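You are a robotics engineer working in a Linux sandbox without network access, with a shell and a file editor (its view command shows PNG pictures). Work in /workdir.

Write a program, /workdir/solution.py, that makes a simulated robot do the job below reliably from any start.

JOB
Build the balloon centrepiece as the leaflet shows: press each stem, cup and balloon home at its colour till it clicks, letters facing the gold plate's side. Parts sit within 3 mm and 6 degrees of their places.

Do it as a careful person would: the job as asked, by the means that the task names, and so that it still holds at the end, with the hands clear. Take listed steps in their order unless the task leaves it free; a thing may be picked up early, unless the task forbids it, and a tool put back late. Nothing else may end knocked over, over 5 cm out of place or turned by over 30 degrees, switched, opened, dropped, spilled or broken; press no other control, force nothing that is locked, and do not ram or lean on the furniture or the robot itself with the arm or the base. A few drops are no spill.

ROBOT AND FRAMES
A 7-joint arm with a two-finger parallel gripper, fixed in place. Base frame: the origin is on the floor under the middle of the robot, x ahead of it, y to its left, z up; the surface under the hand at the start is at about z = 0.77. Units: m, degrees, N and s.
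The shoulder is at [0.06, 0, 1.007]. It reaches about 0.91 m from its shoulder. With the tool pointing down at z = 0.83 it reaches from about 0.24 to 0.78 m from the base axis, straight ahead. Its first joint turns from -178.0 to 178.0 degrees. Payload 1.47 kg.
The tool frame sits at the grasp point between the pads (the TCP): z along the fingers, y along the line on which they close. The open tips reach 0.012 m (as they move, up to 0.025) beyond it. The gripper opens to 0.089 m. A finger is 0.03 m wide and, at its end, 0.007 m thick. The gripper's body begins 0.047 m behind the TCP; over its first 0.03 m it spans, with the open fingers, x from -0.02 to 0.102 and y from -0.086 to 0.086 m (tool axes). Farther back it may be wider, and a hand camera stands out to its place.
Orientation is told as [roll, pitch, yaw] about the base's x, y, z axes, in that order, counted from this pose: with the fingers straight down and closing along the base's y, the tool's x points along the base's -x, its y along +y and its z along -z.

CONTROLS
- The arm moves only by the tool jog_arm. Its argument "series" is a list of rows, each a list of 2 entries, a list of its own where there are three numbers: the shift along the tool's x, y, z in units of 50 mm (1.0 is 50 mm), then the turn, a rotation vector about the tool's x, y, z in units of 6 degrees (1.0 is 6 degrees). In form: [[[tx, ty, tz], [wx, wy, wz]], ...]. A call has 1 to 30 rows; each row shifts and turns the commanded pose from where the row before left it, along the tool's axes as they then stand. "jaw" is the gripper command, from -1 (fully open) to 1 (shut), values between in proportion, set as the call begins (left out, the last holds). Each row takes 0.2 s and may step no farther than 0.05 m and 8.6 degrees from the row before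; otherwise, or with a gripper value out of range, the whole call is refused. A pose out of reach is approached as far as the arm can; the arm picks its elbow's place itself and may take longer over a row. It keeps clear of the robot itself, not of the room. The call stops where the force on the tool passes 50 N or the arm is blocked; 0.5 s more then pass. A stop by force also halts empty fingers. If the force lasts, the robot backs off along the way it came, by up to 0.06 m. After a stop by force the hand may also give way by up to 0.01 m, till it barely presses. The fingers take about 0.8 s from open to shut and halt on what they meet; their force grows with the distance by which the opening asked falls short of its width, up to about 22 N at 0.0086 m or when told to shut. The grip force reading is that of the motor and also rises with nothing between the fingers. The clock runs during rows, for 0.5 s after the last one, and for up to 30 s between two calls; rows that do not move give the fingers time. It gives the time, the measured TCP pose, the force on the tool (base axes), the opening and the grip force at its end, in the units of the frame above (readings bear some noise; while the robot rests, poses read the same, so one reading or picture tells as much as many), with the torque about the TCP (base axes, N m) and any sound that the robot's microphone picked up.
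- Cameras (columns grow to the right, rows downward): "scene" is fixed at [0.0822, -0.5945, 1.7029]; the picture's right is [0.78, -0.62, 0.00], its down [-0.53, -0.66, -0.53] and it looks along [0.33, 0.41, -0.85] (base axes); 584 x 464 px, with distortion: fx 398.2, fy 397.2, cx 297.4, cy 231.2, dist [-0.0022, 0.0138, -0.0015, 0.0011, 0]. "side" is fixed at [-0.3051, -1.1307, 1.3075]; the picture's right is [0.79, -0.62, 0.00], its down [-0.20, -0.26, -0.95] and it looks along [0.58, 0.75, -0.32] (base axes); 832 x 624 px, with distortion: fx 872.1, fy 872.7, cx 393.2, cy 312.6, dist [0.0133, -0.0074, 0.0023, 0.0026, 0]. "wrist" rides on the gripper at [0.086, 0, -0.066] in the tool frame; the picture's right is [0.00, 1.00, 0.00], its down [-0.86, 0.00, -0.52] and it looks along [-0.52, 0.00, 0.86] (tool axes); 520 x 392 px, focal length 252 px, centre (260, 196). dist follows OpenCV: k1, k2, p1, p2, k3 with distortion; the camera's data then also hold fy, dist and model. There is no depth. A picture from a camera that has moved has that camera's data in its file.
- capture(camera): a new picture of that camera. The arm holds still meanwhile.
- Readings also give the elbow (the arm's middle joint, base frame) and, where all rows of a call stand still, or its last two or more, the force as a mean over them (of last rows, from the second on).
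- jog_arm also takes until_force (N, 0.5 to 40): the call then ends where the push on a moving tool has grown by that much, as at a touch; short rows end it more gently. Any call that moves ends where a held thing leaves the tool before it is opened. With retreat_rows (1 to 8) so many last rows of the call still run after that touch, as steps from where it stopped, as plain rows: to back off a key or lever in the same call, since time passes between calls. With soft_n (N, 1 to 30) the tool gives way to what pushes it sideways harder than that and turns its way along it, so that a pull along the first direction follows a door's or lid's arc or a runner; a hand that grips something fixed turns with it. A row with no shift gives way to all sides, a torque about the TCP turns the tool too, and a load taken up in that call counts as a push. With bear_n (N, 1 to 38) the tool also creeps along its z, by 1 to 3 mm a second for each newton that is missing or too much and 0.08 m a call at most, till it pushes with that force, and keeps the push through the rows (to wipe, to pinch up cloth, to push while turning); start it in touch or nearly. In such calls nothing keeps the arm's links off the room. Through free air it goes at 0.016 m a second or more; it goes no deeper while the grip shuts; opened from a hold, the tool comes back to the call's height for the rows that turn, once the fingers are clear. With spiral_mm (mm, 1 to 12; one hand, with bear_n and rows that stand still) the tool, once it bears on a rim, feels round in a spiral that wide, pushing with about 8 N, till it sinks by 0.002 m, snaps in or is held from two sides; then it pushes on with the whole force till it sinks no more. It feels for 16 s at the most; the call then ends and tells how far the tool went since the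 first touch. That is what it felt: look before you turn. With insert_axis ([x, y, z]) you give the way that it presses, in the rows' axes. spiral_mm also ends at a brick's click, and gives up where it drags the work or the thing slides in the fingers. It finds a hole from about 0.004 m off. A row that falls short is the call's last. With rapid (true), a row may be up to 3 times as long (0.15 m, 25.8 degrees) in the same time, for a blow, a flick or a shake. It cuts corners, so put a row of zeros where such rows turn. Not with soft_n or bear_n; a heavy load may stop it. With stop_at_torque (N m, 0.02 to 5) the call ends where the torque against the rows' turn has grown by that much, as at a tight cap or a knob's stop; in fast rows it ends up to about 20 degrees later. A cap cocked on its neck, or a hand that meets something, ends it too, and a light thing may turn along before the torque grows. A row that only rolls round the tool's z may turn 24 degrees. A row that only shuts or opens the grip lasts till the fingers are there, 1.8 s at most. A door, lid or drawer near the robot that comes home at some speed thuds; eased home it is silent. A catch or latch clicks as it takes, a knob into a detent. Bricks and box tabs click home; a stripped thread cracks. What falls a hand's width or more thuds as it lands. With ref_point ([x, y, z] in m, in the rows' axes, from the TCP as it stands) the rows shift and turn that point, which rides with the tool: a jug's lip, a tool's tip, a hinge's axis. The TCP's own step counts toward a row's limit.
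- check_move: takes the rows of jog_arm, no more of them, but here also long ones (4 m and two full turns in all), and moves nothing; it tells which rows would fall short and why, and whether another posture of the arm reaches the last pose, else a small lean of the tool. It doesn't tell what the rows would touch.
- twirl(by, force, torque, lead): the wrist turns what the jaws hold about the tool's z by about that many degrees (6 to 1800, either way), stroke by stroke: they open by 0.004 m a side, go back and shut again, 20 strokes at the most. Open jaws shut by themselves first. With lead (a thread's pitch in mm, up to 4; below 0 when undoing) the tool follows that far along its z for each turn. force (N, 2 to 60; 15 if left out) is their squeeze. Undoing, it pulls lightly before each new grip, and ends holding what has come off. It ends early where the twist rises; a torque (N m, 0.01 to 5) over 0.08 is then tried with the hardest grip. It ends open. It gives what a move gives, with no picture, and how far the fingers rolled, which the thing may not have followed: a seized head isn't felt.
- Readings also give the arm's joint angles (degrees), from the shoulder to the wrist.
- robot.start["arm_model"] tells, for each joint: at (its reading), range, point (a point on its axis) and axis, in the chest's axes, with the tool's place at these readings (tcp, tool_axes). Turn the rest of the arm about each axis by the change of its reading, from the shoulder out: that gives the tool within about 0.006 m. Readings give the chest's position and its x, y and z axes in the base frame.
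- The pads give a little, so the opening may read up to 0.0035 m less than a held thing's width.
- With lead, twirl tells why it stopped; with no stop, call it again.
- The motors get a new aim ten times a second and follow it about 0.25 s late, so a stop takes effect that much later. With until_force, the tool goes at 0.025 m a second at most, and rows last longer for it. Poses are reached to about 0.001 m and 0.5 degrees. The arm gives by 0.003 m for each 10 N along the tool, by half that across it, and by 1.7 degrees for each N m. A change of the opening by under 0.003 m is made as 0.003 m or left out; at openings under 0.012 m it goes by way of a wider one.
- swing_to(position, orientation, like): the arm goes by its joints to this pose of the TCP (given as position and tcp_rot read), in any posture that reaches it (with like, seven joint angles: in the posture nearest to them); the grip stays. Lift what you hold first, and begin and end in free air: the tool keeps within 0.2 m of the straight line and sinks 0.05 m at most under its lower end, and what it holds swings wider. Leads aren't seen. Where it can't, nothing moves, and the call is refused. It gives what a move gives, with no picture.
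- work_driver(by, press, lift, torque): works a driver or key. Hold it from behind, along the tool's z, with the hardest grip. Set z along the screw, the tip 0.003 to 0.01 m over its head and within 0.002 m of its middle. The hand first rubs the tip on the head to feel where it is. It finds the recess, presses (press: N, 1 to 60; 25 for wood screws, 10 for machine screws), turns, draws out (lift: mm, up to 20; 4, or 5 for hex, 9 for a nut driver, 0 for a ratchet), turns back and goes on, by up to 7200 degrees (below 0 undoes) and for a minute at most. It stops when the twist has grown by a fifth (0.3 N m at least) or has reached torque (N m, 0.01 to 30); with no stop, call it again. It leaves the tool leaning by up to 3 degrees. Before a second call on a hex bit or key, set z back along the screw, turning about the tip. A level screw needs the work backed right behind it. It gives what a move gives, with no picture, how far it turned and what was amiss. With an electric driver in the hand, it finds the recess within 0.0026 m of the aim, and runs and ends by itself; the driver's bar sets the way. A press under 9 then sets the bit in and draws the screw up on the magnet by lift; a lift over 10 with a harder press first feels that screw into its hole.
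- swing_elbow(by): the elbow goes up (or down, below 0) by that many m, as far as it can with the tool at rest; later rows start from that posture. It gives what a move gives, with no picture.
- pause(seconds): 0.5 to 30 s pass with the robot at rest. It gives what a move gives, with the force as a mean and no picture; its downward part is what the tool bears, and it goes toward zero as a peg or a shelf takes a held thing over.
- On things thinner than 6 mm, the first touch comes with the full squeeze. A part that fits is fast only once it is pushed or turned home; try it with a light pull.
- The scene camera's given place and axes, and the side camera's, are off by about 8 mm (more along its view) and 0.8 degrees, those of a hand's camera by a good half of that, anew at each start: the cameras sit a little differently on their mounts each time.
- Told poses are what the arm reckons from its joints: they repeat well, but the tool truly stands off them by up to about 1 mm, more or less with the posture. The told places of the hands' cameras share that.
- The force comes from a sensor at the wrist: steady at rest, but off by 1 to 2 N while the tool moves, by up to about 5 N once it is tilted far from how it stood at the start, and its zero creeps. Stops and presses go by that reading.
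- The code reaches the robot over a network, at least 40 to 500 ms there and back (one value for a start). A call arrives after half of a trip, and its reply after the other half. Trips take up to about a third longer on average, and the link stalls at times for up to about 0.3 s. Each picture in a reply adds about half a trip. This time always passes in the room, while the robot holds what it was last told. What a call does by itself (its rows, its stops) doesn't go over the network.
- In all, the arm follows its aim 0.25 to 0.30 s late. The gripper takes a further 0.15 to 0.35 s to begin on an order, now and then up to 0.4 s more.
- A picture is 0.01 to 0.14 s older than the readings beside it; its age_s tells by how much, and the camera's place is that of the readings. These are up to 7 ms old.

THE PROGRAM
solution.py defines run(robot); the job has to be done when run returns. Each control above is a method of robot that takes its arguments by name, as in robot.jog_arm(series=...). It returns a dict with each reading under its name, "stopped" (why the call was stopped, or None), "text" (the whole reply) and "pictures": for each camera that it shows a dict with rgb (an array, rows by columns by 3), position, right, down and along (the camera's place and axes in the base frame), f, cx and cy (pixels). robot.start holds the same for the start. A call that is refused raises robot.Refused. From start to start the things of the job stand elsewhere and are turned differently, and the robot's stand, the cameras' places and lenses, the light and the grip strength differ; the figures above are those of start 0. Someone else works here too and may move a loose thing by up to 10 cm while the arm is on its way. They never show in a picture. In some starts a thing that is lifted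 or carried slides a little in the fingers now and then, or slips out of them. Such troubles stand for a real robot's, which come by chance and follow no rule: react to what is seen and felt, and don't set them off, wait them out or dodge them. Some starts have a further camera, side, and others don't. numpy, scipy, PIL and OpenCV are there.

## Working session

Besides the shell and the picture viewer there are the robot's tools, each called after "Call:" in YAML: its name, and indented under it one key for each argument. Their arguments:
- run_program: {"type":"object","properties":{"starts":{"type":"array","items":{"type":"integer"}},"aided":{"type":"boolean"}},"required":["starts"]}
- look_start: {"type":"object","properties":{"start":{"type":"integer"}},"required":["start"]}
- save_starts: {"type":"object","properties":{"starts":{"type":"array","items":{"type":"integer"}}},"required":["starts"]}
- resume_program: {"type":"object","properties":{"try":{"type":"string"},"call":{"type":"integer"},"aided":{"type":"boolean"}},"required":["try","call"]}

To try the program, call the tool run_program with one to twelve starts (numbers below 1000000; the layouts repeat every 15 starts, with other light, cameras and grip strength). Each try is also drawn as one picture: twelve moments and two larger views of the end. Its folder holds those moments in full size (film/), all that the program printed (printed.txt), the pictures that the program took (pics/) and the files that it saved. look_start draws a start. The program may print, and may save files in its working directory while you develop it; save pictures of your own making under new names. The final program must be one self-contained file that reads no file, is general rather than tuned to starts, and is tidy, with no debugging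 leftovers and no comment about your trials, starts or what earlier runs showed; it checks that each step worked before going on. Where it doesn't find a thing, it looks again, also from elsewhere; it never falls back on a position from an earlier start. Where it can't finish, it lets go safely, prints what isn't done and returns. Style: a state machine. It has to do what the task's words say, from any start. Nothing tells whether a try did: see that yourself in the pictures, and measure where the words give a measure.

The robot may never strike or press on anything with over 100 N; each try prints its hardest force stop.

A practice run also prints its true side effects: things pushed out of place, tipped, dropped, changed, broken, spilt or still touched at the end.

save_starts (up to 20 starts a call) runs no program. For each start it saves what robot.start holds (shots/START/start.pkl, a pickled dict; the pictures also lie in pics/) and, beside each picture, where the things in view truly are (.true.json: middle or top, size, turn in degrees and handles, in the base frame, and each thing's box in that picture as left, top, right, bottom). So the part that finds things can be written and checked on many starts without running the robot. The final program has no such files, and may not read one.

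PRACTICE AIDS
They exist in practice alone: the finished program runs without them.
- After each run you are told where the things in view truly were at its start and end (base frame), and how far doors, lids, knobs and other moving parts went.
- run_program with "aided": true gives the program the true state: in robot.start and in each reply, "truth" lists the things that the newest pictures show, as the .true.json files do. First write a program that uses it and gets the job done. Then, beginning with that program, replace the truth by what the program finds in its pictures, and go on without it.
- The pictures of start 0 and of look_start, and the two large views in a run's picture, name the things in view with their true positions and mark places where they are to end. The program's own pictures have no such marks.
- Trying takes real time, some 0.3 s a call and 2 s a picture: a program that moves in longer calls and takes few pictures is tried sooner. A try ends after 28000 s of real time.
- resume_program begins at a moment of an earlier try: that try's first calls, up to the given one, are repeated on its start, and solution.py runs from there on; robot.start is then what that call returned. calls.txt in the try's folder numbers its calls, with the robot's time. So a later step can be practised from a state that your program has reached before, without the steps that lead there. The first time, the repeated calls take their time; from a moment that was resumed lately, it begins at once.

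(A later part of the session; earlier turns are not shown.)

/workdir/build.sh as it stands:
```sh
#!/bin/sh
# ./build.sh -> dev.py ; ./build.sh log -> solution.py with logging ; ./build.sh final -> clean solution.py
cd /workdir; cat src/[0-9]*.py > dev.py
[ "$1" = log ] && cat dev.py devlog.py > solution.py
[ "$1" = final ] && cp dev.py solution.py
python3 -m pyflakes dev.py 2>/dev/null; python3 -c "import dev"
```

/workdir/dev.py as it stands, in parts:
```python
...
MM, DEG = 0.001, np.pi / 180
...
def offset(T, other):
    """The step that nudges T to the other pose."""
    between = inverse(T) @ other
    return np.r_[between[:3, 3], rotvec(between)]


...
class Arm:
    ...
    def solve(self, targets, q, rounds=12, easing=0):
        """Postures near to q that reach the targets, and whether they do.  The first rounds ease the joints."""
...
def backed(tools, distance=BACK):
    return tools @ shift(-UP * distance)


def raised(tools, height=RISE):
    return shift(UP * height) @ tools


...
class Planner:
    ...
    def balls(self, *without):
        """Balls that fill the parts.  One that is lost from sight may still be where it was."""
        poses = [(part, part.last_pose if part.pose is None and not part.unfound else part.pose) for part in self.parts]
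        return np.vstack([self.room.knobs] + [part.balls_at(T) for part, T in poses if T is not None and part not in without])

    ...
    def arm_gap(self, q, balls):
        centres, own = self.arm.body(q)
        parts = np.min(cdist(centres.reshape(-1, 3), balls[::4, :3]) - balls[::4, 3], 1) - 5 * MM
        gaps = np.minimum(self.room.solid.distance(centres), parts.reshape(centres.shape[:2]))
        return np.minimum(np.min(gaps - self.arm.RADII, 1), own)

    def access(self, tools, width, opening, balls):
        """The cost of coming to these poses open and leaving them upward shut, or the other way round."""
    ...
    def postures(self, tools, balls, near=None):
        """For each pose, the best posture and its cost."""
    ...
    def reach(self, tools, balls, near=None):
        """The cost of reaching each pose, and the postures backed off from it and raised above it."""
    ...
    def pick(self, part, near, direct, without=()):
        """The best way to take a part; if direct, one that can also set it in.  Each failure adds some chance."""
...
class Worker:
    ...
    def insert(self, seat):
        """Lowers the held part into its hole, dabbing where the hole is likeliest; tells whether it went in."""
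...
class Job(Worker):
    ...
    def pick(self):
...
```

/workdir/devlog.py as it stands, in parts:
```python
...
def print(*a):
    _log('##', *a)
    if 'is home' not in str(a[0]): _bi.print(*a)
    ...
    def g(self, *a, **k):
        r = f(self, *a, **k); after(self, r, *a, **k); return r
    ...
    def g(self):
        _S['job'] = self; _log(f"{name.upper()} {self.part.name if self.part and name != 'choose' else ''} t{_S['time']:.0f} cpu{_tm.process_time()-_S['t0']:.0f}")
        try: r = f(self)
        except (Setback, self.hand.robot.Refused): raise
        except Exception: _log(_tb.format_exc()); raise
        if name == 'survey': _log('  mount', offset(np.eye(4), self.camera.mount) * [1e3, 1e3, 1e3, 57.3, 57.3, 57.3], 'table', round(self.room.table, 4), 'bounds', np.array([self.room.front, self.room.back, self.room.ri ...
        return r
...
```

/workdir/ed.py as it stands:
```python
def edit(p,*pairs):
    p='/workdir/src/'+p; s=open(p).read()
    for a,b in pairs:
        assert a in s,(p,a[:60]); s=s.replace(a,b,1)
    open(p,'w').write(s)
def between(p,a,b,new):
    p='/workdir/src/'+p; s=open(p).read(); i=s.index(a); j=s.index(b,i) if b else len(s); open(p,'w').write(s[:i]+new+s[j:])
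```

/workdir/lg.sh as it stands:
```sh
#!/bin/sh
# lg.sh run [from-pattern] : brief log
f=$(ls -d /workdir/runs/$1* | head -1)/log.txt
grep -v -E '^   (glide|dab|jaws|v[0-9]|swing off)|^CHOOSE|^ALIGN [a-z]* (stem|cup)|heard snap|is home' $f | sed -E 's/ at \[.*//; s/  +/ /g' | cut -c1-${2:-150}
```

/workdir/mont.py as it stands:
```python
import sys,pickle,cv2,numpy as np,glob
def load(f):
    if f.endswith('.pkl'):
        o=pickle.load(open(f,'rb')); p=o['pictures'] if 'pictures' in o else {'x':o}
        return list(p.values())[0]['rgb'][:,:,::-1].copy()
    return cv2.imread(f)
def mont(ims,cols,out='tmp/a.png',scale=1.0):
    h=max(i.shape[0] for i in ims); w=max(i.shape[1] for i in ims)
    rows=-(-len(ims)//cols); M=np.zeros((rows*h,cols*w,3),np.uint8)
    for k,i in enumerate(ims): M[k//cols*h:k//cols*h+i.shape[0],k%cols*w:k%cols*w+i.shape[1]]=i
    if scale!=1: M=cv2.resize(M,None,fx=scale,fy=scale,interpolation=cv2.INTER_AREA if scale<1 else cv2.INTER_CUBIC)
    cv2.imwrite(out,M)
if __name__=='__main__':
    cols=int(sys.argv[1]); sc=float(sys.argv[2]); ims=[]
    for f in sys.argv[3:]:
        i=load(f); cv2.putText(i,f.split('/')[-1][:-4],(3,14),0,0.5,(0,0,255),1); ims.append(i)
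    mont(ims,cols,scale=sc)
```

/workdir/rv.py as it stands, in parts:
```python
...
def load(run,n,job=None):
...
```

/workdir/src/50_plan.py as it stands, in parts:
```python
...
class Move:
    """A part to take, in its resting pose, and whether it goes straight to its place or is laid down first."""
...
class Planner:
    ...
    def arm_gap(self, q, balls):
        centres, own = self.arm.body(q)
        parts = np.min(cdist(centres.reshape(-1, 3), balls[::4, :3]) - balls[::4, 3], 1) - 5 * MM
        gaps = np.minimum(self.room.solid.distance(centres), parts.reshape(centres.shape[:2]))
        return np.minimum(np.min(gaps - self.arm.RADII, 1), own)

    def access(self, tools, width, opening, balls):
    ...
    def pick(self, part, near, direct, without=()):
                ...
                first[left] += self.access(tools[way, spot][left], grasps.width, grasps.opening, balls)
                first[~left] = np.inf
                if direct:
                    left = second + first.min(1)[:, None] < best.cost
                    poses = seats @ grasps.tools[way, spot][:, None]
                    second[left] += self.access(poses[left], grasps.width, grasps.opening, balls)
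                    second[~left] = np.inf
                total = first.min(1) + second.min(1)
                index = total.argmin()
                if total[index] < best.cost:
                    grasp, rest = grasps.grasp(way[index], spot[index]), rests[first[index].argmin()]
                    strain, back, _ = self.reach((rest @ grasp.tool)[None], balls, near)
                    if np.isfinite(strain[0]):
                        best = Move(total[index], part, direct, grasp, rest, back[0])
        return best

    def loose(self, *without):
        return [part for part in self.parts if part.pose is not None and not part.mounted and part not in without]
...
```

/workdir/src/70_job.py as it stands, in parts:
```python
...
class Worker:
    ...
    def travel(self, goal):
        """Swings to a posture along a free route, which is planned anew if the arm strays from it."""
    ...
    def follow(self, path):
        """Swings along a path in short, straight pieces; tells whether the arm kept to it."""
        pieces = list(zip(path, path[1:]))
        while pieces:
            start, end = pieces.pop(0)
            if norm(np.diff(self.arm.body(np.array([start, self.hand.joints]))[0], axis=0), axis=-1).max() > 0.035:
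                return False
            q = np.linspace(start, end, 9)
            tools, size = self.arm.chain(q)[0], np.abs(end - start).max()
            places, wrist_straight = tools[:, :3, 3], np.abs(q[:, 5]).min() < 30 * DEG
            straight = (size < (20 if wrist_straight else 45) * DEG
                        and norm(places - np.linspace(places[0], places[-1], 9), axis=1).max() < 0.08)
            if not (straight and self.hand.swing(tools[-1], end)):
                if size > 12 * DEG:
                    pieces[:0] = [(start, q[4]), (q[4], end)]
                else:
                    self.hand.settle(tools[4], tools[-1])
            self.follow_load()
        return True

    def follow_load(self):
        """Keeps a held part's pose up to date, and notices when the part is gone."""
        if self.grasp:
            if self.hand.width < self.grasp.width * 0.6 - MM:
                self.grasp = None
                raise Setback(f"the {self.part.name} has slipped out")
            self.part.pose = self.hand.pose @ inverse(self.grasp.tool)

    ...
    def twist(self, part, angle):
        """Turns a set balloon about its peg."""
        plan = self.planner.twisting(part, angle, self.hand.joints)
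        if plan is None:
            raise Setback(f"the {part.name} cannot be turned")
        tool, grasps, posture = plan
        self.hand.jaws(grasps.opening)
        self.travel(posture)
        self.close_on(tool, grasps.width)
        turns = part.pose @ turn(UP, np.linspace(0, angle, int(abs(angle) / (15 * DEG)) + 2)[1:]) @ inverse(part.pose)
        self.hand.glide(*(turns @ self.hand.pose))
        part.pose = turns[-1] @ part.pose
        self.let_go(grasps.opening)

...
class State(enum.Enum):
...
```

```bash
cd /workdir && cat > tmp/t57.py <<'E'
import sys; sys.path.insert(0,'/workdir')
from rv import *
j,v=load('023_start1013',90); p=j.part; g=j.grasp; pl=j.planner
seats,askew=pl.seats(p); tools=seats@g.tool; balls=pl.balls(p)
acc=pl.access(tools,g.width,g.opening,balls); rc=pl.reach(tools,balls)[0]
print(np.c_[askew,acc,rc,tools[:,2,2]][np.isfinite(acc)|np.isfinite(rc)])
j2,v=load('023_start1013',89); p=j2.part; pl=j2.planner
m=pl.pick(p,j2.hand.joints,True); g2=m.grasp; print(m.cost,offset(g.tool,g2.tool)*[1e3,1e3,1e3,57,57,57])
tools=seats@g2.tool; acc=pl.access(tools,g.width,g.opening,balls); rc=pl.reach(tools,balls)[0]
print(np.c_[askew,acc,rc,tools[:,2,2]][np.isfinite(acc)])
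k=np.flatnonzero(np.isfinite(acc))[np.argmin((askew+acc)[np.isfinite(acc)])]
q,c=pl.postures(tools[k:k+1],balls); print(np.degrees(q),c,pl.arm_gap(q,balls))
for T in (backed(tools[k:k+1]),raised(tools[k:k+1])):
    q2,ok=j.arm.solve(T,q,6); print(np.degrees(q2),ok,pl.arm_gap(q2,balls))
E
python3 tmp/t57.py
```

```text
[[ 1.2   0.1    inf -0.43]
 [ 1.41  0.     inf -0.43]
 [ 1.57  0.19   inf -0.43]
 [ 1.67   inf  0.75 -0.43]
 [ 1.7    inf  0.08 -0.43]
 [ 1.67   inf  0.05 -0.43]
 [ 1.57   inf  0.04 -0.43]
 [ 1.41   inf  0.03 -0.43]
 [ 1.2    inf  0.02 -0.43]
 [ 0.96   inf  0.01 -0.43]
 [ 0.    0.06   inf -0.43]
 [ 0.96  0.     inf -0.43]
 [ 1.2   0.     inf -0.43]
 [ 1.41  0.     inf -0.43]
 [ 1.57   inf  0.08 -0.43]
 [ 1.67   inf  0.01 -0.43]
 [ 1.7    inf  0.02 -0.43]
 [ 1.67   inf  0.03 -0.43]
 [ 1.57   inf  0.04 -0.43]
 [ 1.41   inf  0.05 -0.43]
 [ 1.2    inf  0.14 -0.43]
 [ 0.96   inf  0.19 -0.43]]
1.352327327753517 [-0.01  0.01 -0.2  -0.13 -0.04  0.16]
[[ 1.2   0.07   inf -0.43]
 [ 1.41  0.     inf -0.43]
 [ 1.57  0.17   inf -0.43]
 [ 0.    0.05   inf -0.43]
 [ 0.96  0.     inf -0.43]
 [ 1.2   0.     inf -0.43]
 [ 1.41  0.     inf -0.43]]
[[ -3.27  36.17   0.43  80.44  18.91 125.17 -14.72]] [0.17] [0.02]
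[[ -5.78  52.91   1.13  47.46  21.2  141.09  -9.49]] [ True] [0.]
[[ -3.56  34.51   0.53  77.41  19.85 129.65 -12.96]] [ True] [0.04]
```

```bash
cd /workdir && python3 - <<'E'
from ed import *
between('50_plan.py','                index = total.argmin()\n','        return best\n\n    def loose','''                for index in np.argsort(total)[:min(np.sum(total < best.cost), 4)]:
                    grasp, rest = grasps.grasp(way[index], spot[index]), rests[first[index].argmin()]
                    ends = np.array([rest, seats[second[index].argmin()] if direct else rest])
                    strain, back, _ = self.reach(ends @ grasp.tool, balls, near)
                    if np.isfinite(strain).all():
                        best = Move(total[index], part, direct, grasp, rest, back[0])
                        break
''')
edit('50_plan.py',('''        return np.minimum(np.min(gaps - self.arm.RADII, 1), own)
''','''        return np.minimum(np.min(gaps - self.arm.RADII, 1), own) + 2 * self.daring
'''))
edit('70_job.py',('''            if plan is None:
                return State.PARK
            self.travel(plan[1])
            seat, view''','''            if plan is None:
                break
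            self.travel(plan[1])
            seat, view'''),
('''        self.follow_load()
        return State.SEAT if self.move.direct else State.PARK
''','''        self.follow_load()
        self.planner.daring += 0.8 * MM
        return State.SEAT if self.move.direct else State.PARK
'''))
E
./build.sh log; python3 tmp/t57.py | tail -12 | head -9
```

```text
 [ 0.96   inf  0.19 -0.43]]
1.4703165070612545 [-6.01 -0.01 -0.2  -0.13 -0.04  0.16]
[[ 1.2   0.27   inf -0.43]
 [ 1.41  0.     inf -0.43]
 [ 1.57  1.15   inf -0.43]
 [ 0.    0.15  0.2  -0.43]
 [ 0.96  0.     inf -0.43]
 [ 1.2   0.     inf -0.43]
 [ 1.41  0.     inf -0.43]]
```

Call:
run_program:
  starts: [3003,4010,5023,6010,7011,8010,9001,10009,11017,12012,13007,14019]
  aided: true

```text
start 3003: the program ran to its end; ended at 1439 s after 740 calls; force stops 0; side effects: none; picture: runs/024_start3003/film.png
truly, at the start (base frame, m): balloon weight middle [0.494, -0.024, 0.787], turned -88.0 degrees; pink balloon stem middle [0.488, 0.382, 0.777], turned 32.0 degrees; orange balloon stem middle [0.491, 0.263, 0.831], turned -67.0 degrees; teal balloon stem middle [0.427, 0.41, 0.853], turned -67.0 degrees; purple balloon stem middle [0.459, 0.336, 0.831], turned -67.0 degrees; blue balloon stem middle [0.449, 0.249, 0.785], turned 147.0 degrees; pink balloon cup middle [0.392, 0.264, 0.796], turned -67.0 degrees; orange balloon cup middle [0.301, 0.387, 0.785], turned 178.0 degrees; teal balloon cup middle [0.408, 0.227, 0.796], turned -67.0 degrees; purple balloon cup middle [0.361, 0.337, 0.796], turned -67.0 degrees; blue balloon cup middle [0.376, 0.301, 0.796], turned -67.0 degrees; pink foil balloon middle [0.485, -0.273, 0.832], turned -88.0 degrees; orange foil balloon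 middle [0.342, -0.455, 0.788], turned -38.0 degrees; teal foil balloon middle [0.582, -0.362, 0.788], turned 5.0 degrees; purple foil balloon middle [0.354, -0.347, 0.8], turned 41.0 degrees; blue foil balloon middle [0.489, -0.436, 0.793], turned 158.0 degrees
truly, at the end (base frame, m): balloon weight middle [0.493, -0.024, 0.787], turned -88.0 degrees; pink balloon stem middle [0.488, 0.132, 0.817], turned -178.0 degrees; orange balloon stem middle [0.491, 0.054, 0.839], turned -71.0 degrees; teal balloon stem middle [0.493, -0.024, 0.862], turned -109.0 degrees; purple balloon stem middle [0.496, -0.102, 0.839], turned -118.0 degrees; blue balloon stem middle [0.499, -0.18, 0.817], turned 136.0 degrees; pink balloon cup middle [0.488, 0.132, 0.85], turned -91.0 degrees; orange balloon cup middle [0.491, 0.054, 0.895], turned -27.0 degrees; teal balloon cup middle [0.493, -0.024, 0.94], turned -88.0 degrees; purple balloon cup middle [0.496, -0.102, 0.895], turned -125.0 degrees; blue balloon cup middle [0.499, -0.18, 0.85], turned -142.0 degrees; pink foil balloon middle [0.488, 0.132, 0.902], turned 93.0 degrees; orange foil balloon middle [0.491, 0.054, 0.947], turned 92.0 degrees; teal foil balloon middle [0.493, -0.024, 0.992], turned 91.0 degrees; purple foil balloon middle [0.496, -0.102, 0.947], turned 93.0 degrees; blue foil balloon middle [0.499, -0.18, 0.902], turned -88.0 degrees
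The centrepiece is built.

start 4010: the program ran to its end; ended at 1307 s after 732 calls; force stops 0; side effects: none; picture: runs/024_start4010/film.png
truly, at the start (base frame, m): balloon weight middle [0.656, 0.09, 0.787], turned -86.0 degrees; pink balloon stem middle [0.552, 0.452, 0.785], turned -2.0 degrees; orange balloon stem middle [0.618, 0.36, 0.831], turned -74.0 degrees; teal balloon stem middle [0.574, 0.514, 0.853], turned -74.0 degrees; purple balloon stem middle [0.596, 0.437, 0.831], turned -74.0 degrees; blue balloon stem middle [0.556, 0.403, 0.785], turned -58.0 degrees; pink balloon cup middle [0.52, 0.374, 0.796], turned -74.0 degrees; orange balloon cup middle [0.487, 0.489, 0.796], turned -74.0 degrees; teal balloon cup middle [0.545, 0.288, 0.78], turned -80.0 degrees; purple balloon cup middle [0.498, 0.451, 0.796], turned -74.0 degrees; blue balloon cup middle [0.509, 0.412, 0.796], turned -74.0 degrees; pink foil balloon middle [0.724, -0.316, 0.788], turned -24.0 degrees; orange foil balloon middle [0.464, -0.357, 0.791], turned 58.0 degrees; teal foil balloon middle [0.591, -0.352, 0.792], turned 4.0 degrees; purple foil balloon middle [0.511, -0.16, 0.805], turned -134.0 degrees; blue foil balloon middle [0.557, -0.24, 0.832], turned -90.0 degrees
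truly, at the end (base frame, m): balloon weight middle [0.656, 0.09, 0.787], turned -86.0 degrees; pink balloon stem middle [0.644, 0.246, 0.817], turned -160.0 degrees; orange balloon stem middle [0.65, 0.168, 0.839], turned -91.0 degrees; teal balloon stem middle [0.656, 0.09, 0.862], turned -146.0 degrees; purple balloon stem middle [0.662, 0.012, 0.839], turned -122.0 degrees; blue balloon stem middle [0.668, -0.065, 0.817], turned 171.0 degrees; pink balloon cup middle [0.644, 0.246, 0.85], turned -93.0 degrees; orange balloon cup middle [0.65, 0.168, 0.895], turned -101.0 degrees; teal balloon cup middle [0.656, 0.09, 0.94], turned 12.0 degrees; purple balloon cup middle [0.662, 0.012, 0.895], turned -123.0 degrees; blue balloon cup middle [0.668, -0.065, 0.85], turned -132.0 degrees; pink foil balloon middle [0.644, 0.246, 0.902], turned -87.0 degrees; orange foil balloon middle [0.65, 0.168, 0.947], turned 93.0 degrees; teal foil balloon middle [0.656, 0.09, 0.992], turned 93.0 degrees; purple foil balloon middle [0.662, 0.012, 0.947], turned -85.0 degrees; blue foil balloon middle [0.668, -0.065, 0.902], turned -86.0 degrees
The centrepiece is built.

start 5023: the program ran to its end; ended at 1274 s after 731 calls; force stops 0; side effects: none; picture: runs/024_start5023/film.png
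truly, at the start (base frame, m): balloon weight middle [0.688, -0.016, 0.787], turned -87.0 degrees; pink balloon stem middle [0.563, 0.342, 0.785], turned -65.0 degrees; orange balloon stem middle [0.632, 0.23, 0.831], turned -82.0 degrees; teal balloon stem middle [0.611, 0.388, 0.853], turned -82.0 degrees; purple balloon stem middle [0.621, 0.309, 0.831], turned -82.0 degrees; blue balloon stem middle [0.568, 0.209, 0.785], turned -60.0 degrees; pink balloon cup middle [0.538, 0.257, 0.796], turned -82.0 degrees; orange balloon cup middle [0.522, 0.376, 0.796], turned -82.0 degrees; teal balloon cup middle [0.524, 0.182, 0.784], turned -104.0 degrees; purple balloon cup middle [0.527, 0.337, 0.796], turned -82.0 degrees; blue balloon cup middle [0.532, 0.297, 0.796], turned -82.0 degrees; pink foil balloon middle [0.68, -0.292, 0.832], turned -86.0 degrees; orange foil balloon middle [0.507, -0.404, 0.832], turned -86.0 degrees; teal foil balloon middle [0.687, -0.391, 0.832], turned -86.0 degrees; purple foil balloon middle [0.538, -0.172, 0.788], turned -97.0 degrees; blue foil balloon middle [0.594, -0.348, 0.832], turned -86.0 degrees
truly, at the end (base frame, m): balloon weight middle [0.688, -0.016, 0.787], turned -87.0 degrees; pink balloon stem middle [0.681, 0.14, 0.817], turned 104.0 degrees; orange balloon stem middle [0.685, 0.062, 0.839], turned -95.0 degrees; teal balloon stem middle [0.688, -0.016, 0.862], turned -126.0 degrees; purple balloon stem middle [0.692, -0.094, 0.839], turned -127.0 degrees; blue balloon stem middle [0.695, -0.172, 0.817], turned -174.0 degrees; pink balloon cup middle [0.681, 0.14, 0.85], turned -96.0 degrees; orange balloon cup middle [0.685, 0.062, 0.895], turned -117.0 degrees; teal balloon cup middle [0.688, -0.016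, 0.94], turned 159.0 degrees; purple balloon cup middle [0.692, -0.094, 0.895], turned -141.0 degrees; blue balloon cup middle [0.695, -0.172, 0.85], turned -81.0 degrees; pink foil balloon middle [0.681, 0.14, 0.902], turned -88.0 degrees; orange foil balloon middle [0.685, 0.062, 0.947], turned 93.0 degrees; teal foil balloon middle [0.688, -0.016, 0.992], turned -87.0 degrees; purple foil balloon middle [0.692, -0.094, 0.947], turned 92.0 degrees; blue foil balloon middle [0.695, -0.172, 0.902], turned -89.0 degrees
The centrepiece is built.

start 6010: the program ran to its end; ended at 1200 s after 629 calls; force stops 0; side effects: none; picture: runs/024_start6010/film.png
truly, at the start (base frame, m): balloon weight middle [0.507, -0.111, 0.787], turned -103.0 degrees; pink balloon stem middle [0.511, 0.246, 0.808], turned -86.0 degrees; orange balloon stem middle [0.519, 0.126, 0.831], turned -86.0 degrees; teal balloon stem middle [0.508, 0.286, 0.853], turned -86.0 degrees; purple balloon stem middle [0.513, 0.206, 0.831], turned -86.0 degrees; blue balloon stem middle [0.516, 0.166, 0.808], turned -86.0 degrees; pink balloon cup middle [0.477, 0.152, 0.788], turned -90.0 degrees; orange balloon cup middle [0.43, 0.306, 0.786], turned 32.0 degrees; teal balloon cup middle [0.381, 0.094, 0.786], turned -164.0 degrees; purple balloon cup middle [0.421, 0.24, 0.796], turned -86.0 degrees; blue balloon cup middle [0.424, 0.2, 0.796], turned -86.0 degrees; pink foil balloon middle [0.547, -0.378, 0.832], turned -84.0 degrees; orange foil balloon middle [0.43, -0.551, 0.793], turned 29.0 degrees; teal foil balloon middle [0.557, -0.477, 0.832], turned -84.0 degrees; purple foil balloon middle [0.435, -0.401, 0.812], turned 107.0 degrees; blue foil balloon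 middle [0.468, -0.441, 0.832], turned -103.0 degrees
truly, at the end (base frame, m): balloon weight middle [0.507, -0.11, 0.787], turned -103.0 degrees; pink balloon stem middle [0.541, 0.042, 0.817], turned -109.0 degrees; orange balloon stem middle [0.524, -0.034, 0.839], turned -112.0 degrees; teal balloon stem middle [0.507, -0.11, 0.862], turned -135.0 degrees; purple balloon stem middle [0.49, -0.187, 0.839], turned -131.0 degrees; blue balloon stem middle [0.473, -0.263, 0.817], turned -148.0 degrees; pink balloon cup middle [0.541, 0.042, 0.85], turned 102.0 degrees; orange balloon cup middle [0.524, -0.034, 0.895], turned 156.0 degrees; teal balloon cup middle [0.507, -0.11, 0.94], turned 80.0 degrees; purple balloon cup middle [0.49, -0.187, 0.895], turned -138.0 degrees; blue balloon cup middle [0.473, -0.263, 0.85], turned -142.0 degrees; pink foil balloon middle [0.541, 0.042, 0.902], turned -103.0 degrees; orange foil balloon middle [0.524, -0.034, 0.947], turned 77.0 degrees; teal foil balloon middle [0.507, -0.11, 0.992], turned -102.0 degrees; purple foil balloon middle [0.49, -0.187, 0.947], turned -102.0 degrees; blue foil balloon middle [0.473, -0.263, 0.902], turned 77.0 degrees
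pick: the pink balloon is not between the pads as it should be
The centrepiece is built.

start 7011: the program ran to its end; ended at 1326 s after 662 calls; force stops 0; side effects: none; picture: runs/024_start7011/film.png
truly, at the start (base frame, m): balloon weight middle [0.638, -0.09, 0.787], turned -82.0 degrees; pink balloon stem middle [0.607, 0.29, 0.808], turned -90.0 degrees; orange balloon stem middle [0.607, 0.17, 0.831], turned -90.0 degrees; teal balloon stem middle [0.607, 0.33, 0.853], turned -90.0 degrees; purple balloon stem middle [0.607, 0.25, 0.831], turned -90.0 degrees; blue balloon stem middle [0.607, 0.21, 0.808], turned -90.0 degrees; pink balloon cup middle [0.568, 0.201, 0.788], turned 4.0 degrees; orange balloon cup middle [0.569, 0.38, 0.78], turned 90.0 degrees; teal balloon cup middle [0.489, 0.094, 0.78], turned 73.0 degrees; purple balloon cup middle [0.517, 0.29, 0.796], turned -90.0 degrees; blue balloon cup middle [0.517, 0.25, 0.796], turned -90.0 degrees; pink foil balloon middle [0.647, -0.34, 0.832], turned -90.0 degrees; orange foil balloon middle [0.494, -0.503, 0.791], turned -5.0 degrees; teal foil balloon middle [0.663, -0.515, 0.788], turned -137.0 degrees; purple foil balloon middle [0.467, -0.34, 0.832], turned -90.0 degrees; blue foil balloon middle [0.622, -0.408, 0.811], turned 103.0 degrees
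truly, at the end (base frame, m): balloon weight middle [0.637, -0.09, 0.787], turned -82.0 degrees; pink balloon stem middle [0.615, 0.065, 0.817], turned -110.0 degrees; orange balloon stem middle [0.626, -0.013, 0.839], turned -108.0 degrees; teal balloon stem middle [0.637, -0.09, 0.862], turned -109.0 degrees; purple balloon stem middle [0.649, -0.167, 0.839], turned -128.0 degrees; blue balloon stem middle [0.66, -0.244, 0.817], turned -128.0 degrees; pink balloon cup middle [0.615, 0.065, 0.85], turned 105.0 degrees; orange balloon cup middle [0.626, -0.013, 0.895], turned -20.0 degrees; teal balloon cup middle [0.637, -0.09, 0.94], turned 75.0 degrees; purple balloon cup middle [0.649, -0.167, 0.895], turned -137.0 degrees; blue balloon cup middle [0.66, -0.244, 0.85], turned 149.0 degrees; pink foil balloon middle [0.615, 0.065, 0.902], turned -81.0 degrees; orange foil balloon middle [0.626, -0.013, 0.947], turned 97.0 degrees; teal foil balloon middle [0.637, -0.09, 0.992], turned -83.0 degrees; purple foil balloon middle [0.649, -0.167, 0.947], turned 99.0 degrees; blue foil balloon middle [0.66, -0.244, 0.902], turned -82.0 degrees
The centrepiece is built.

start 8010: the program ran to its end; ended at 1383 s after 733 calls; force stops 0; side effects: none; picture: runs/024_start8010/film.png
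truly, at the start (base frame, m): balloon weight middle [0.504, -0.076, 0.787], turned -86.0 degrees; pink balloon stem middle [0.407, 0.281, 0.785], turned 34.0 degrees; orange balloon stem middle [0.457, 0.17, 0.831], turned -90.0 degrees; teal balloon stem middle [0.457, 0.33, 0.853], turned -90.0 degrees; purple balloon stem middle [0.457, 0.25, 0.831], turned -90.0 degrees; blue balloon stem middle [0.513, 0.21, 0.777], turned 161.0 degrees; pink balloon cup middle [0.367, 0.21, 0.796], turned -90.0 degrees; orange balloon cup middle [0.305, 0.357, 0.78], turned 154.0 degrees; teal balloon cup middle [0.374, 0.139, 0.786], turned -104.0 degrees; purple balloon cup middle [0.367, 0.29, 0.796], turned -90.0 degrees; blue balloon cup middle [0.367, 0.25, 0.796], turned -90.0 degrees; pink foil balloon middle [0.548, -0.457, 0.793], turned 130.0 degrees; orange foil balloon middle [0.366, -0.512, 0.79], turned -8.0 degrees; teal foil balloon middle [0.641, -0.452, 0.788], turned 23.0 degrees; purple foil balloon middle [0.341, -0.267, 0.788], turned -147.0 degrees; blue foil balloon middle [0.41, -0.394, 0.832], turned -87.0 degrees
truly, at the end (base frame, m): balloon weight middle [0.504, -0.076, 0.787], turned -86.0 degrees; pink balloon stem middle [0.494, 0.079, 0.817], turned -172.0 degrees; orange balloon stem middle [0.499, 0.002, 0.839], turned -127.0 degrees; teal balloon stem middle [0.504, -0.076, 0.862], turned -137.0 degrees; purple balloon stem middle [0.509, -0.154, 0.839], turned -145.0 degrees; blue balloon stem middle [0.515, -0.232, 0.817], turned 47.0 degrees; pink balloon cup middle [0.494, 0.079, 0.85], turned -117.0 degrees; orange balloon cup middle [0.499, 0.002, 0.895], turned -20.0 degrees; teal balloon cup middle [0.504, -0.076, 0.94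], turned 91.0 degrees; purple balloon cup middle [0.509, -0.154, 0.895], turned -154.0 degrees; blue balloon cup middle [0.515, -0.232, 0.85], turned -164.0 degrees; pink foil balloon middle [0.494, 0.079, 0.902], turned 93.0 degrees; orange foil balloon middle [0.499, 0.002, 0.947], turned 94.0 degrees; teal foil balloon middle [0.504, -0.076, 0.992], turned 93.0 degrees; purple foil balloon middle [0.509, -0.154, 0.947], turned 94.0 degrees; blue foil balloon middle [0.515, -0.232, 0.902], turned -86.0 degrees
park: the pink stem has slipped out
The centrepiece is built.

start 9001: the program ran to its end; ended at 1201 s after 655 calls; force stops 0; side effects: none; picture: runs/024_start9001/film.png
truly, at the start (base frame, m): balloon weight middle [0.454, -0.117, 0.787], turned -81.0 degrees; pink balloon stem middle [0.464, 0.274, 0.808], turned -75.0 degrees; orange balloon stem middle [0.494, 0.158, 0.831], turned -75.0 degrees; teal balloon stem middle [0.454, 0.312, 0.853], turned -75.0 degrees; purple balloon stem middle [0.474, 0.235, 0.831], turned -75.0 degrees; blue balloon stem middle [0.434, 0.161, 0.785], turned 122.0 degrees; pink balloon cup middle [0.397, 0.174, 0.796], turned -75.0 degrees; orange balloon cup middle [0.367, 0.29, 0.796], turned -75.0 degrees; teal balloon cup middle [0.407, 0.135, 0.796], turned -75.0 degrees; purple balloon cup middle [0.377, 0.251, 0.796], turned -75.0 degrees; blue balloon cup middle [0.387, 0.212, 0.796], turned -75.0 degrees; pink foil balloon middle [0.495, -0.383, 0.832], turned -89.0 degrees; orange foil balloon middle [0.39, -0.55, 0.791], turned 9.0 degrees; teal foil balloon middle [0.735, -0.43, 0.788], turned -160.0 degrees; purple foil balloon middle [0.35, -0.349, 0.803], turned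 -167.0 degrees; blue foil balloon middle [0.406, -0.435, 0.832], turned -89.0 degrees
truly, at the end (base frame, m): balloon weight middle [0.454, -0.117, 0.787], turned -81.0 degrees; pink balloon stem middle [0.431, 0.037, 0.817], turned -108.0 degrees; orange balloon stem middle [0.443, -0.04, 0.839], turned -99.0 degrees; teal balloon stem middle [0.454, -0.117, 0.862], turned -126.0 degrees; purple balloon stem middle [0.466, -0.195, 0.839], turned -127.0 degrees; blue balloon stem middle [0.478, -0.272, 0.817], turned -159.0 degrees; pink balloon cup middle [0.431, 0.037, 0.85], turned -101.0 degrees; orange balloon cup middle [0.443, -0.04, 0.895], turned -126.0 degrees; teal balloon cup middle [0.454, -0.117, 0.94], turned -110.0 degrees; purple balloon cup middle [0.466, -0.195, 0.895], turned -127.0 degrees; blue balloon cup middle [0.478, -0.272, 0.85], turned -136.0 degrees; pink foil balloon middle [0.431, 0.037, 0.902], turned -82.0 degrees; orange foil balloon middle [0.443, -0.04, 0.947], turned -81.0 degrees; teal foil balloon middle [0.454, -0.117, 0.992], turned -81.0 degrees; purple foil balloon middle [0.466, -0.195, 0.947], turned -80.0 degrees; blue foil balloon middle [0.478, -0.272, 0.902], turned 99.0 degrees
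The centrepiece is built.

start 10009: the program ran to its end; ended at 5 s after 1 calls; force stops 0; side effects: none; picture: runs/024_start10009/film.png
truly, at the start (base frame, m): balloon weight middle [0.606, -0.106, 0.787], turned -93.0 degrees; pink balloon stem middle [0.643, 0.273, 0.777], turned 0.0 degrees; orange balloon stem middle [0.603, 0.131, 0.831], turned -86.0 degrees; teal balloon stem middle [0.592, 0.29, 0.853], turned -86.0 degrees; purple balloon stem middle [0.597, 0.211, 0.831], turned -86.0 degrees; blue balloon stem middle [0.569, 0.17, 0.785], turned 13.0 degrees; pink balloon cup middle [0.51, 0.165, 0.796], turned -86.0 degrees; orange balloon cup middle [0.478, 0.304, 0.787], turned 167.0 degrees; teal balloon cup middle [0.513, 0.125, 0.796], turned -86.0 degrees; purple balloon cup middle [0.505, 0.244, 0.796], turned -86.0 degrees; blue balloon cup middle [0.508, 0.205, 0.796], turned -86.0 degrees; pink foil balloon middle [0.647, -0.39, 0.832], turned -90.0 degrees; orange foil balloon middle [0.511, -0.551, 0.792], turned -20.0 degrees; teal foil balloon middle [0.601, -0.55, 0.793], turned -1.0 degrees; purple foil balloon middle [0.526, -0.436, 0.828], turned -105.0 degrees; blue foil balloon middle [0.562, -0.441, 0.832], turned -96.0 degrees
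truly, at the end (base frame, m): balloon weight middle [0.606, -0.106, 0.787], turned -93.0 degrees; pink balloon stem middle [0.643, 0.273, 0.777], turned 0.0 degrees; orange balloon stem middle [0.603, 0.131, 0.831], turned -86.0 degrees; teal balloon stem middle [0.592, 0.29, 0.853], turned -86.0 degrees; purple balloon stem middle [0.597, 0.211, 0.831], turned -86.0 degrees; blue balloon stem middle [0.569, 0.17, 0.785], turned 13.0 degrees; pink balloon cup middle [0.51, 0.165, 0.796], turned -86.0 degrees; orange balloon cup middle [0.478, 0.304, 0.787], turned 167.0 degrees; teal balloon cup middle [0.513, 0.125, 0.796], turned -86.0 degrees; purple balloon cup middle [0.505, 0.244, 0.796], turned -86.0 degrees; blue balloon cup middle [0.508, 0.205, 0.796], turned -86.0 degrees; pink foil balloon middle [0.647, -0.39, 0.832], turned -90.0 degrees; orange foil balloon middle [0.511, -0.551, 0.792], turned -20.0 degrees; teal foil balloon middle [0.601, -0.55, 0.793], turned -1.0 degrees; purple foil balloon middle [0.526, -0.436, 0.828], turned -105.0 degrees; blue foil balloon middle [0.562, -0.441, 0.832], turned -96.0 degrees
survey: there is no free route
survey: there is no free route
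survey: there is no free route
survey: there is no free route
Not done: pink stem, orange stem, teal stem, purple stem, blue stem, pink cup, orange cup, teal cup, purple cup, blue cup, pink balloon, orange balloon, teal balloon, purple balloon, blue balloon

start 11017: the program ran to its end; ended at 1003 s after 538 calls; force stops 0; side effects: none; picture: runs/024_start11017/film.png
truly, at the start (base frame, m): balloon weight middle [0.595, -0.021, 0.787], turned -83.0 degrees; pink balloon stem middle [0.629, 0.374, 0.777], turned 165.0 degrees; orange balloon stem middle [0.587, 0.255, 0.831], turned -76.0 degrees; teal balloon stem middle [0.548, 0.411, 0.853], turned -76.0 degrees; purple balloon stem middle [0.568, 0.333, 0.831], turned -76.0 degrees; blue balloon stem middle [0.531, 0.278, 0.785], turned -2.0 degrees; pink balloon cup middle [0.49, 0.273, 0.796], turned -76.0 degrees; orange balloon cup middle [0.435, 0.394, 0.789], turned 6.0 degrees; teal balloon cup middle [0.518, 0.194, 0.78], turned -63.0 degrees; purple balloon cup middle [0.471, 0.35, 0.796], turned -76.0 degrees; blue balloon cup middle [0.48, 0.311, 0.796], turned -76.0 degrees; pink foil balloon middle [0.684, -0.313, 0.788], turned 29.0 degrees; orange foil balloon middle [0.424, -0.411, 0.832], turned -85.0 degrees; teal foil balloon middle [0.603, -0.396, 0.832], turned -85.0 degrees; purple foil balloon middle [0.416, -0.311, 0.832], turned -85.0 degrees; blue foil balloon middle [0.509, -0.353, 0.832], turned -85.0 degrees
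truly, at the end (base frame, m): balloon weight middle [0.595, -0.021, 0.787], turned -83.0 degrees; pink balloon stem middle [0.576, 0.134, 0.817], turned -147.0 degrees; orange balloon stem middle [0.585, 0.056, 0.839], turned -101.0 degrees; teal balloon stem middle [0.595, -0.021, 0.862], turned -124.0 degrees; purple balloon stem middle [0.605, -0.098, 0.839], turned -115.0 degrees; blue balloon stem middle [0.614, -0.176, 0.817], turned -174.0 degrees; pink balloon cup middle [0.576, 0.134, 0.85], turned -102.0 degrees; orange balloon cup middle [0.585, 0.056, 0.895], turned 165.0 degrees; teal balloon cup middle [0.595, -0.021, 0.94], turned 179.0 degrees; purple balloon cup middle [0.605, -0.098, 0.895], turned -136.0 degrees; blue balloon cup middle [0.614, -0.176, 0.85], turned -136.0 degrees; pink foil balloon middle [0.576, 0.134, 0.902], turned 96.0 degrees; orange foil balloon middle [0.585, 0.056, 0.947], turned -82.0 degrees; teal foil balloon middle [0.595, -0.021, 0.992], turned -84.0 degrees; purple foil balloon middle [0.605, -0.098, 0.947], turned -83.0 degrees; blue foil balloon middle [0.614, -0.176, 0.902], turned 97.0 degrees
The centrepiece is built.

start 12012: the program ran to its end; ended at 1283 s after 640 calls; force stops 0; side effects: none; picture: runs/024_start12012/film.png
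truly, at the start (base frame, m): balloon weight middle [0.49, 0.09, 0.787], turned -92.0 degrees; pink balloon stem middle [0.498, 0.446, 0.808], turned -89.0 degrees; orange balloon stem middle [0.5, 0.326, 0.831], turned -89.0 degrees; teal balloon stem middle [0.497, 0.486, 0.853], turned -89.0 degrees; purple balloon stem middle [0.498, 0.406, 0.831], turned -89.0 degrees; blue balloon stem middle [0.446, 0.314, 0.784], turned -162.0 degrees; pink balloon cup middle [0.409, 0.364, 0.796], turned -89.0 degrees; orange balloon cup middle [0.407, 0.484, 0.796], turned -89.0 degrees; teal balloon cup middle [0.374, 0.301, 0.788], turned -172.0 degrees; purple balloon cup middle [0.408, 0.444, 0.796], turned -89.0 degrees; blue balloon cup middle [0.408, 0.404, 0.796], turned -89.0 degrees; pink foil balloon middle [0.553, -0.165, 0.832], turned -90.0 degrees; orange foil balloon middle [0.401, -0.349, 0.788], turned -17.0 degrees; teal foil balloon middle [0.602, -0.288, 0.79], turned 111.0 degrees; purple foil balloon middle [0.416, -0.11, 0.795], turned -36.0 degrees; blue foil balloon middle [0.464, -0.215, 0.832], turned -90.0 degrees
truly, at the end (base frame, m): balloon weight middle [0.49, 0.09, 0.787], turned -92.0 degrees; pink balloon stem middle [0.497, 0.246, 0.817], turned -104.0 degrees; orange balloon stem middle [0.493, 0.168, 0.839], turned -111.0 degrees; teal balloon stem middle [0.49, 0.09, 0.862], turned -125.0 degrees; purple balloon stem middle [0.487, 0.013, 0.839], turned -133.0 degrees; blue balloon stem middle [0.483, -0.065, 0.817], turned -141.0 degrees; pink balloon cup middle [0.497, 0.246, 0.85], turned -99.0 degrees; orange balloon cup middle [0.493, 0.168, 0.895], turned -130.0 degrees; teal balloon cup middle [0.49, 0.09, 0.94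], turned 87.0 degrees; purple balloon cup middle [0.487, 0.013, 0.895], turned -136.0 degrees; blue balloon cup middle [0.483, -0.065, 0.85], turned -127.0 degrees; pink foil balloon middle [0.497, 0.246, 0.902], turned 87.0 degrees; orange foil balloon middle [0.493, 0.168, 0.947], turned 87.0 degrees; teal foil balloon middle [0.49, 0.09, 0.992], turned 88.0 degrees; purple foil balloon middle [0.487, 0.013, 0.947], turned -92.0 degrees; blue foil balloon middle [0.483, -0.065, 0.902], turned -93.0 degrees
The centrepiece is built.

start 13007: the program ran to its end; ended at 1827 s after 1169 calls; force stops 0; side effects: none; picture: runs/024_start13007/film.png
truly, at the start (base frame, m): balloon weight middle [0.658, 0.016, 0.787], turned -76.0 degrees; pink balloon stem middle [0.622, 0.404, 0.785], turned 168.0 degrees; orange balloon stem middle [0.657, 0.27, 0.831], turned -90.0 degrees; teal balloon stem middle [0.657, 0.43, 0.853], turned -90.0 degrees; purple balloon stem middle [0.657, 0.35, 0.831], turned -90.0 degrees; blue balloon stem middle [0.605, 0.275, 0.785], turned -141.0 degrees; pink balloon cup middle [0.532, 0.308, 0.788], turned 157.0 degrees; orange balloon cup middle [0.549, 0.447, 0.786], turned -16.0 degrees; teal balloon cup middle [0.565, 0.216, 0.78], turned -90.0 degrees; purple balloon cup middle [0.522, 0.388, 0.785], turned -152.0 degrees; blue balloon cup middle [0.567, 0.35, 0.796], turned -90.0 degrees; pink foil balloon middle [0.689, -0.243, 0.832], turned -89.0 degrees; orange foil balloon middle [0.506, -0.348, 0.832], turned -89.0 degrees; teal foil balloon middle [0.824, -0.389, 0.788], turned 15.0 degrees; purple foil balloon middle [0.505, -0.248, 0.832], turned -89.0 degrees; blue foil balloon middle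 [0.655, -0.254, 0.821], turned -62.0 degrees
truly, at the end (base frame, m): balloon weight middle [0.658, 0.016, 0.787], turned -76.0 degrees; pink balloon stem middle [0.619, 0.167, 0.817], turned 84.0 degrees; orange balloon stem middle [0.639, 0.092, 0.839], turned -113.0 degrees; teal balloon stem middle [0.658, 0.016, 0.862], turned -169.0 degrees; purple balloon stem middle [0.678, -0.06, 0.839], turned -125.0 degrees; blue balloon stem middle [0.697, -0.135, 0.817], turned -176.0 degrees; pink balloon cup middle [0.619, 0.167, 0.85], turned 128.0 degrees; orange balloon cup middle [0.639, 0.092, 0.895], turned 161.0 degrees; teal balloon cup middle [0.658, 0.016, 0.94], turned -23.0 degrees; purple balloon cup middle [0.678, -0.06, 0.895], turned 179.0 degrees; blue balloon cup middle [0.697, -0.135, 0.85], turned -137.0 degrees; pink foil balloon middle [0.619, 0.167, 0.902], turned -75.0 degrees; orange foil balloon middle [0.506, -0.348, 0.832], turned -90.0 degrees; teal foil balloon middle [0.824, -0.389, 0.788], turned 15.0 degrees; purple foil balloon middle [0.505, -0.248, 0.832], turned -90.0 degrees; blue foil balloon middle [0.697, -0.135, 0.902], turned 104.0 degrees
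find: the orange balloon is not to be found
find: the orange balloon is not to be found
find: the orange balloon is not to be found
Not done: orange balloon, teal balloon, purple balloon

start 14019: the program ran to its end; ended at 1237 s after 696 calls; force stops 0; side effects: none; picture: runs/024_start14019/film.png
truly, at the start (base frame, m): balloon weight middle [0.6, -0.021, 0.787], turned -93.0 degrees; pink balloon stem middle [0.613, 0.345, 0.808], turned -85.0 degrees; orange balloon stem middle [0.625, 0.226, 0.831], turned -85.0 degrees; teal balloon stem middle [0.61, 0.385, 0.853], turned -85.0 degrees; purple balloon stem middle [0.617, 0.305, 0.831], turned -85.0 degrees; blue balloon stem middle [0.588, 0.23, 0.785], turned 4.0 degrees; pink balloon cup middle [0.531, 0.257, 0.796], turned -85.0 degrees; orange balloon cup middle [0.52, 0.377, 0.796], turned -85.0 degrees; teal balloon cup middle [0.535, 0.217, 0.796], turned -85.0 degrees; purple balloon cup middle [0.524, 0.337, 0.796], turned -85.0 degrees; blue balloon cup middle [0.528, 0.297, 0.796], turned -85.0 degrees; pink foil balloon middle [0.761, -0.366, 0.788], turned 169.0 degrees; orange foil balloon middle [0.434, -0.418, 0.79], turned -106.0 degrees; teal foil balloon middle [0.661, -0.388, 0.832], turned -92.0 degrees; purple foil balloon middle [0.527, -0.327, 0.799], turned 138.0 degrees; blue foil balloon middle [0.573, -0.335, 0.832], turned -92.0 degrees
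truly, at the end (base frame, m): balloon weight middle [0.599, -0.021, 0.787], turned -93.0 degrees; pink balloon stem middle [0.608, 0.135, 0.817], turned -99.0 degrees; orange balloon stem middle [0.604, 0.057, 0.839], turned -103.0 degrees; teal balloon stem middle [0.599, -0.021, 0.862], turned -121.0 degrees; purple balloon stem middle [0.595, -0.099, 0.839], turned -118.0 degrees; blue balloon stem middle [0.59, -0.177, 0.817], turned -152.0 degrees; pink balloon cup middle [0.608, 0.135, 0.85], turned -104.0 degrees; orange balloon cup middle [0.604, 0.057, 0.895], turned -117.0 degrees; teal balloon cup middle [0.599, -0.021, 0.94], turned -110.0 degrees; purple balloon cup middle [0.595, -0.099, 0.895], turned -130.0 degrees; blue balloon cup middle [0.59, -0.177, 0.85], turned -131.0 degrees; pink foil balloon middle [0.608, 0.135, 0.902], turned -94.0 degrees; orange foil balloon middle [0.604, 0.057, 0.947], turned 86.0 degrees; teal foil balloon middle [0.599, -0.021, 0.992], turned -93.0 degrees; purple foil balloon middle [0.595, -0.099, 0.947], turned 87.0 degrees; blue foil balloon middle [0.59, -0.177, 0.902], turned 85.0 degrees
The centrepiece is built.
```

```bash
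cd /workdir; ls runs/024_start10009; cat runs/024_start10009/calls.txt | head -5 | cut -c1-200; cat runs/024_start10009/log.txt | head; ./lg.sh 024_start13007 130 | grep -E 'orange balloon|mount' | head -30
```

```text
calls.txt
film
film.png
log.txt
pics
printed.txt
solution.py
1 4.4 s jog_arm
SURVEY  t0 cpu0
## survey: there is no free route
RECOVER  t0 cpu0
SURVEY  t0 cpu0
## survey: there is no free route
RECOVER  t0 cpu1
SURVEY  t0 cpu1
## survey: there is no free route
RECOVER  t0 cpu1
SURVEY  t0 cpu1
 found orange balloon --
 mount [-1. 0.8 -1.9 0. -0.1 -0.1] table 0.7697 bounds [ 407.5 947.5 -427.5 554.5] 5
FIND orange balloon t103 cpu19
 found orange balloon --
 found orange balloon --
 found orange balloon --
 found orange balloon --
 found orange balloon --
 found orange balloon --
 found orange balloon --
 found orange balloon --
 found orange balloon --
 found orange balloon --
## find: the orange balloon is not to be found
RECOVER orange balloon t378 cpu28
 found orange balloon --
 found orange balloon --
 found orange balloon --
FIND orange balloon t1284 cpu52
 found orange balloon --
 found orange balloon --
 found orange balloon --
 found orange balloon --
 found orange balloon --
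 found orange balloon --
 found orange balloon --
 found orange balloon --
 found orange balloon --
 found orange balloon --
## find: the orange balloon is not to be found
```

Call:
save_starts:
  starts: [10009,13007]

```text
shots/10009: start.pkl, pics/000_scene.true.json, pics/000_wrist.true.json, pics/000_side.true.json
shots/13007: start.pkl, pics/000_scene.true.json, pics/000_wrist.true.json, pics/000_side.true.json
```

```bash
cd /workdir && ls && wc -l src/* && cat build.sh
```

```text
__pycache__
build.sh
cal0.py
colstat.py
dev.py
devlog.py
dv.py
ed.py
he0.npy
lg.sh
lib0.py
mont.py
ortho.py
pics
runs
rv.py
shots
solution.py
src
start0
tmp
   106 src/10_base.py
    84 src/20_parts.py
    58 src/22_part.py
   253 src/30_vision.py
   215 src/35_room.py
   211 src/40_find.py
   186 src/45_arm.py
   431 src/50_plan.py
   539 src/70_job.py
  2083 total
#!/bin/sh
# ./build.sh -> dev.py ; ./build.sh log -> solution.py with logging ; ./build.sh final -> clean solution.py
cd /workdir; cat src/[0-9]*.py > dev.py
[ "$1" = log ] && cat dev.py devlog.py > solution.py
[ "$1" = final ] && cp dev.py solution.py
python3 -m pyflakes dev.py 2>/dev/null; python3 -c "import dev"
```

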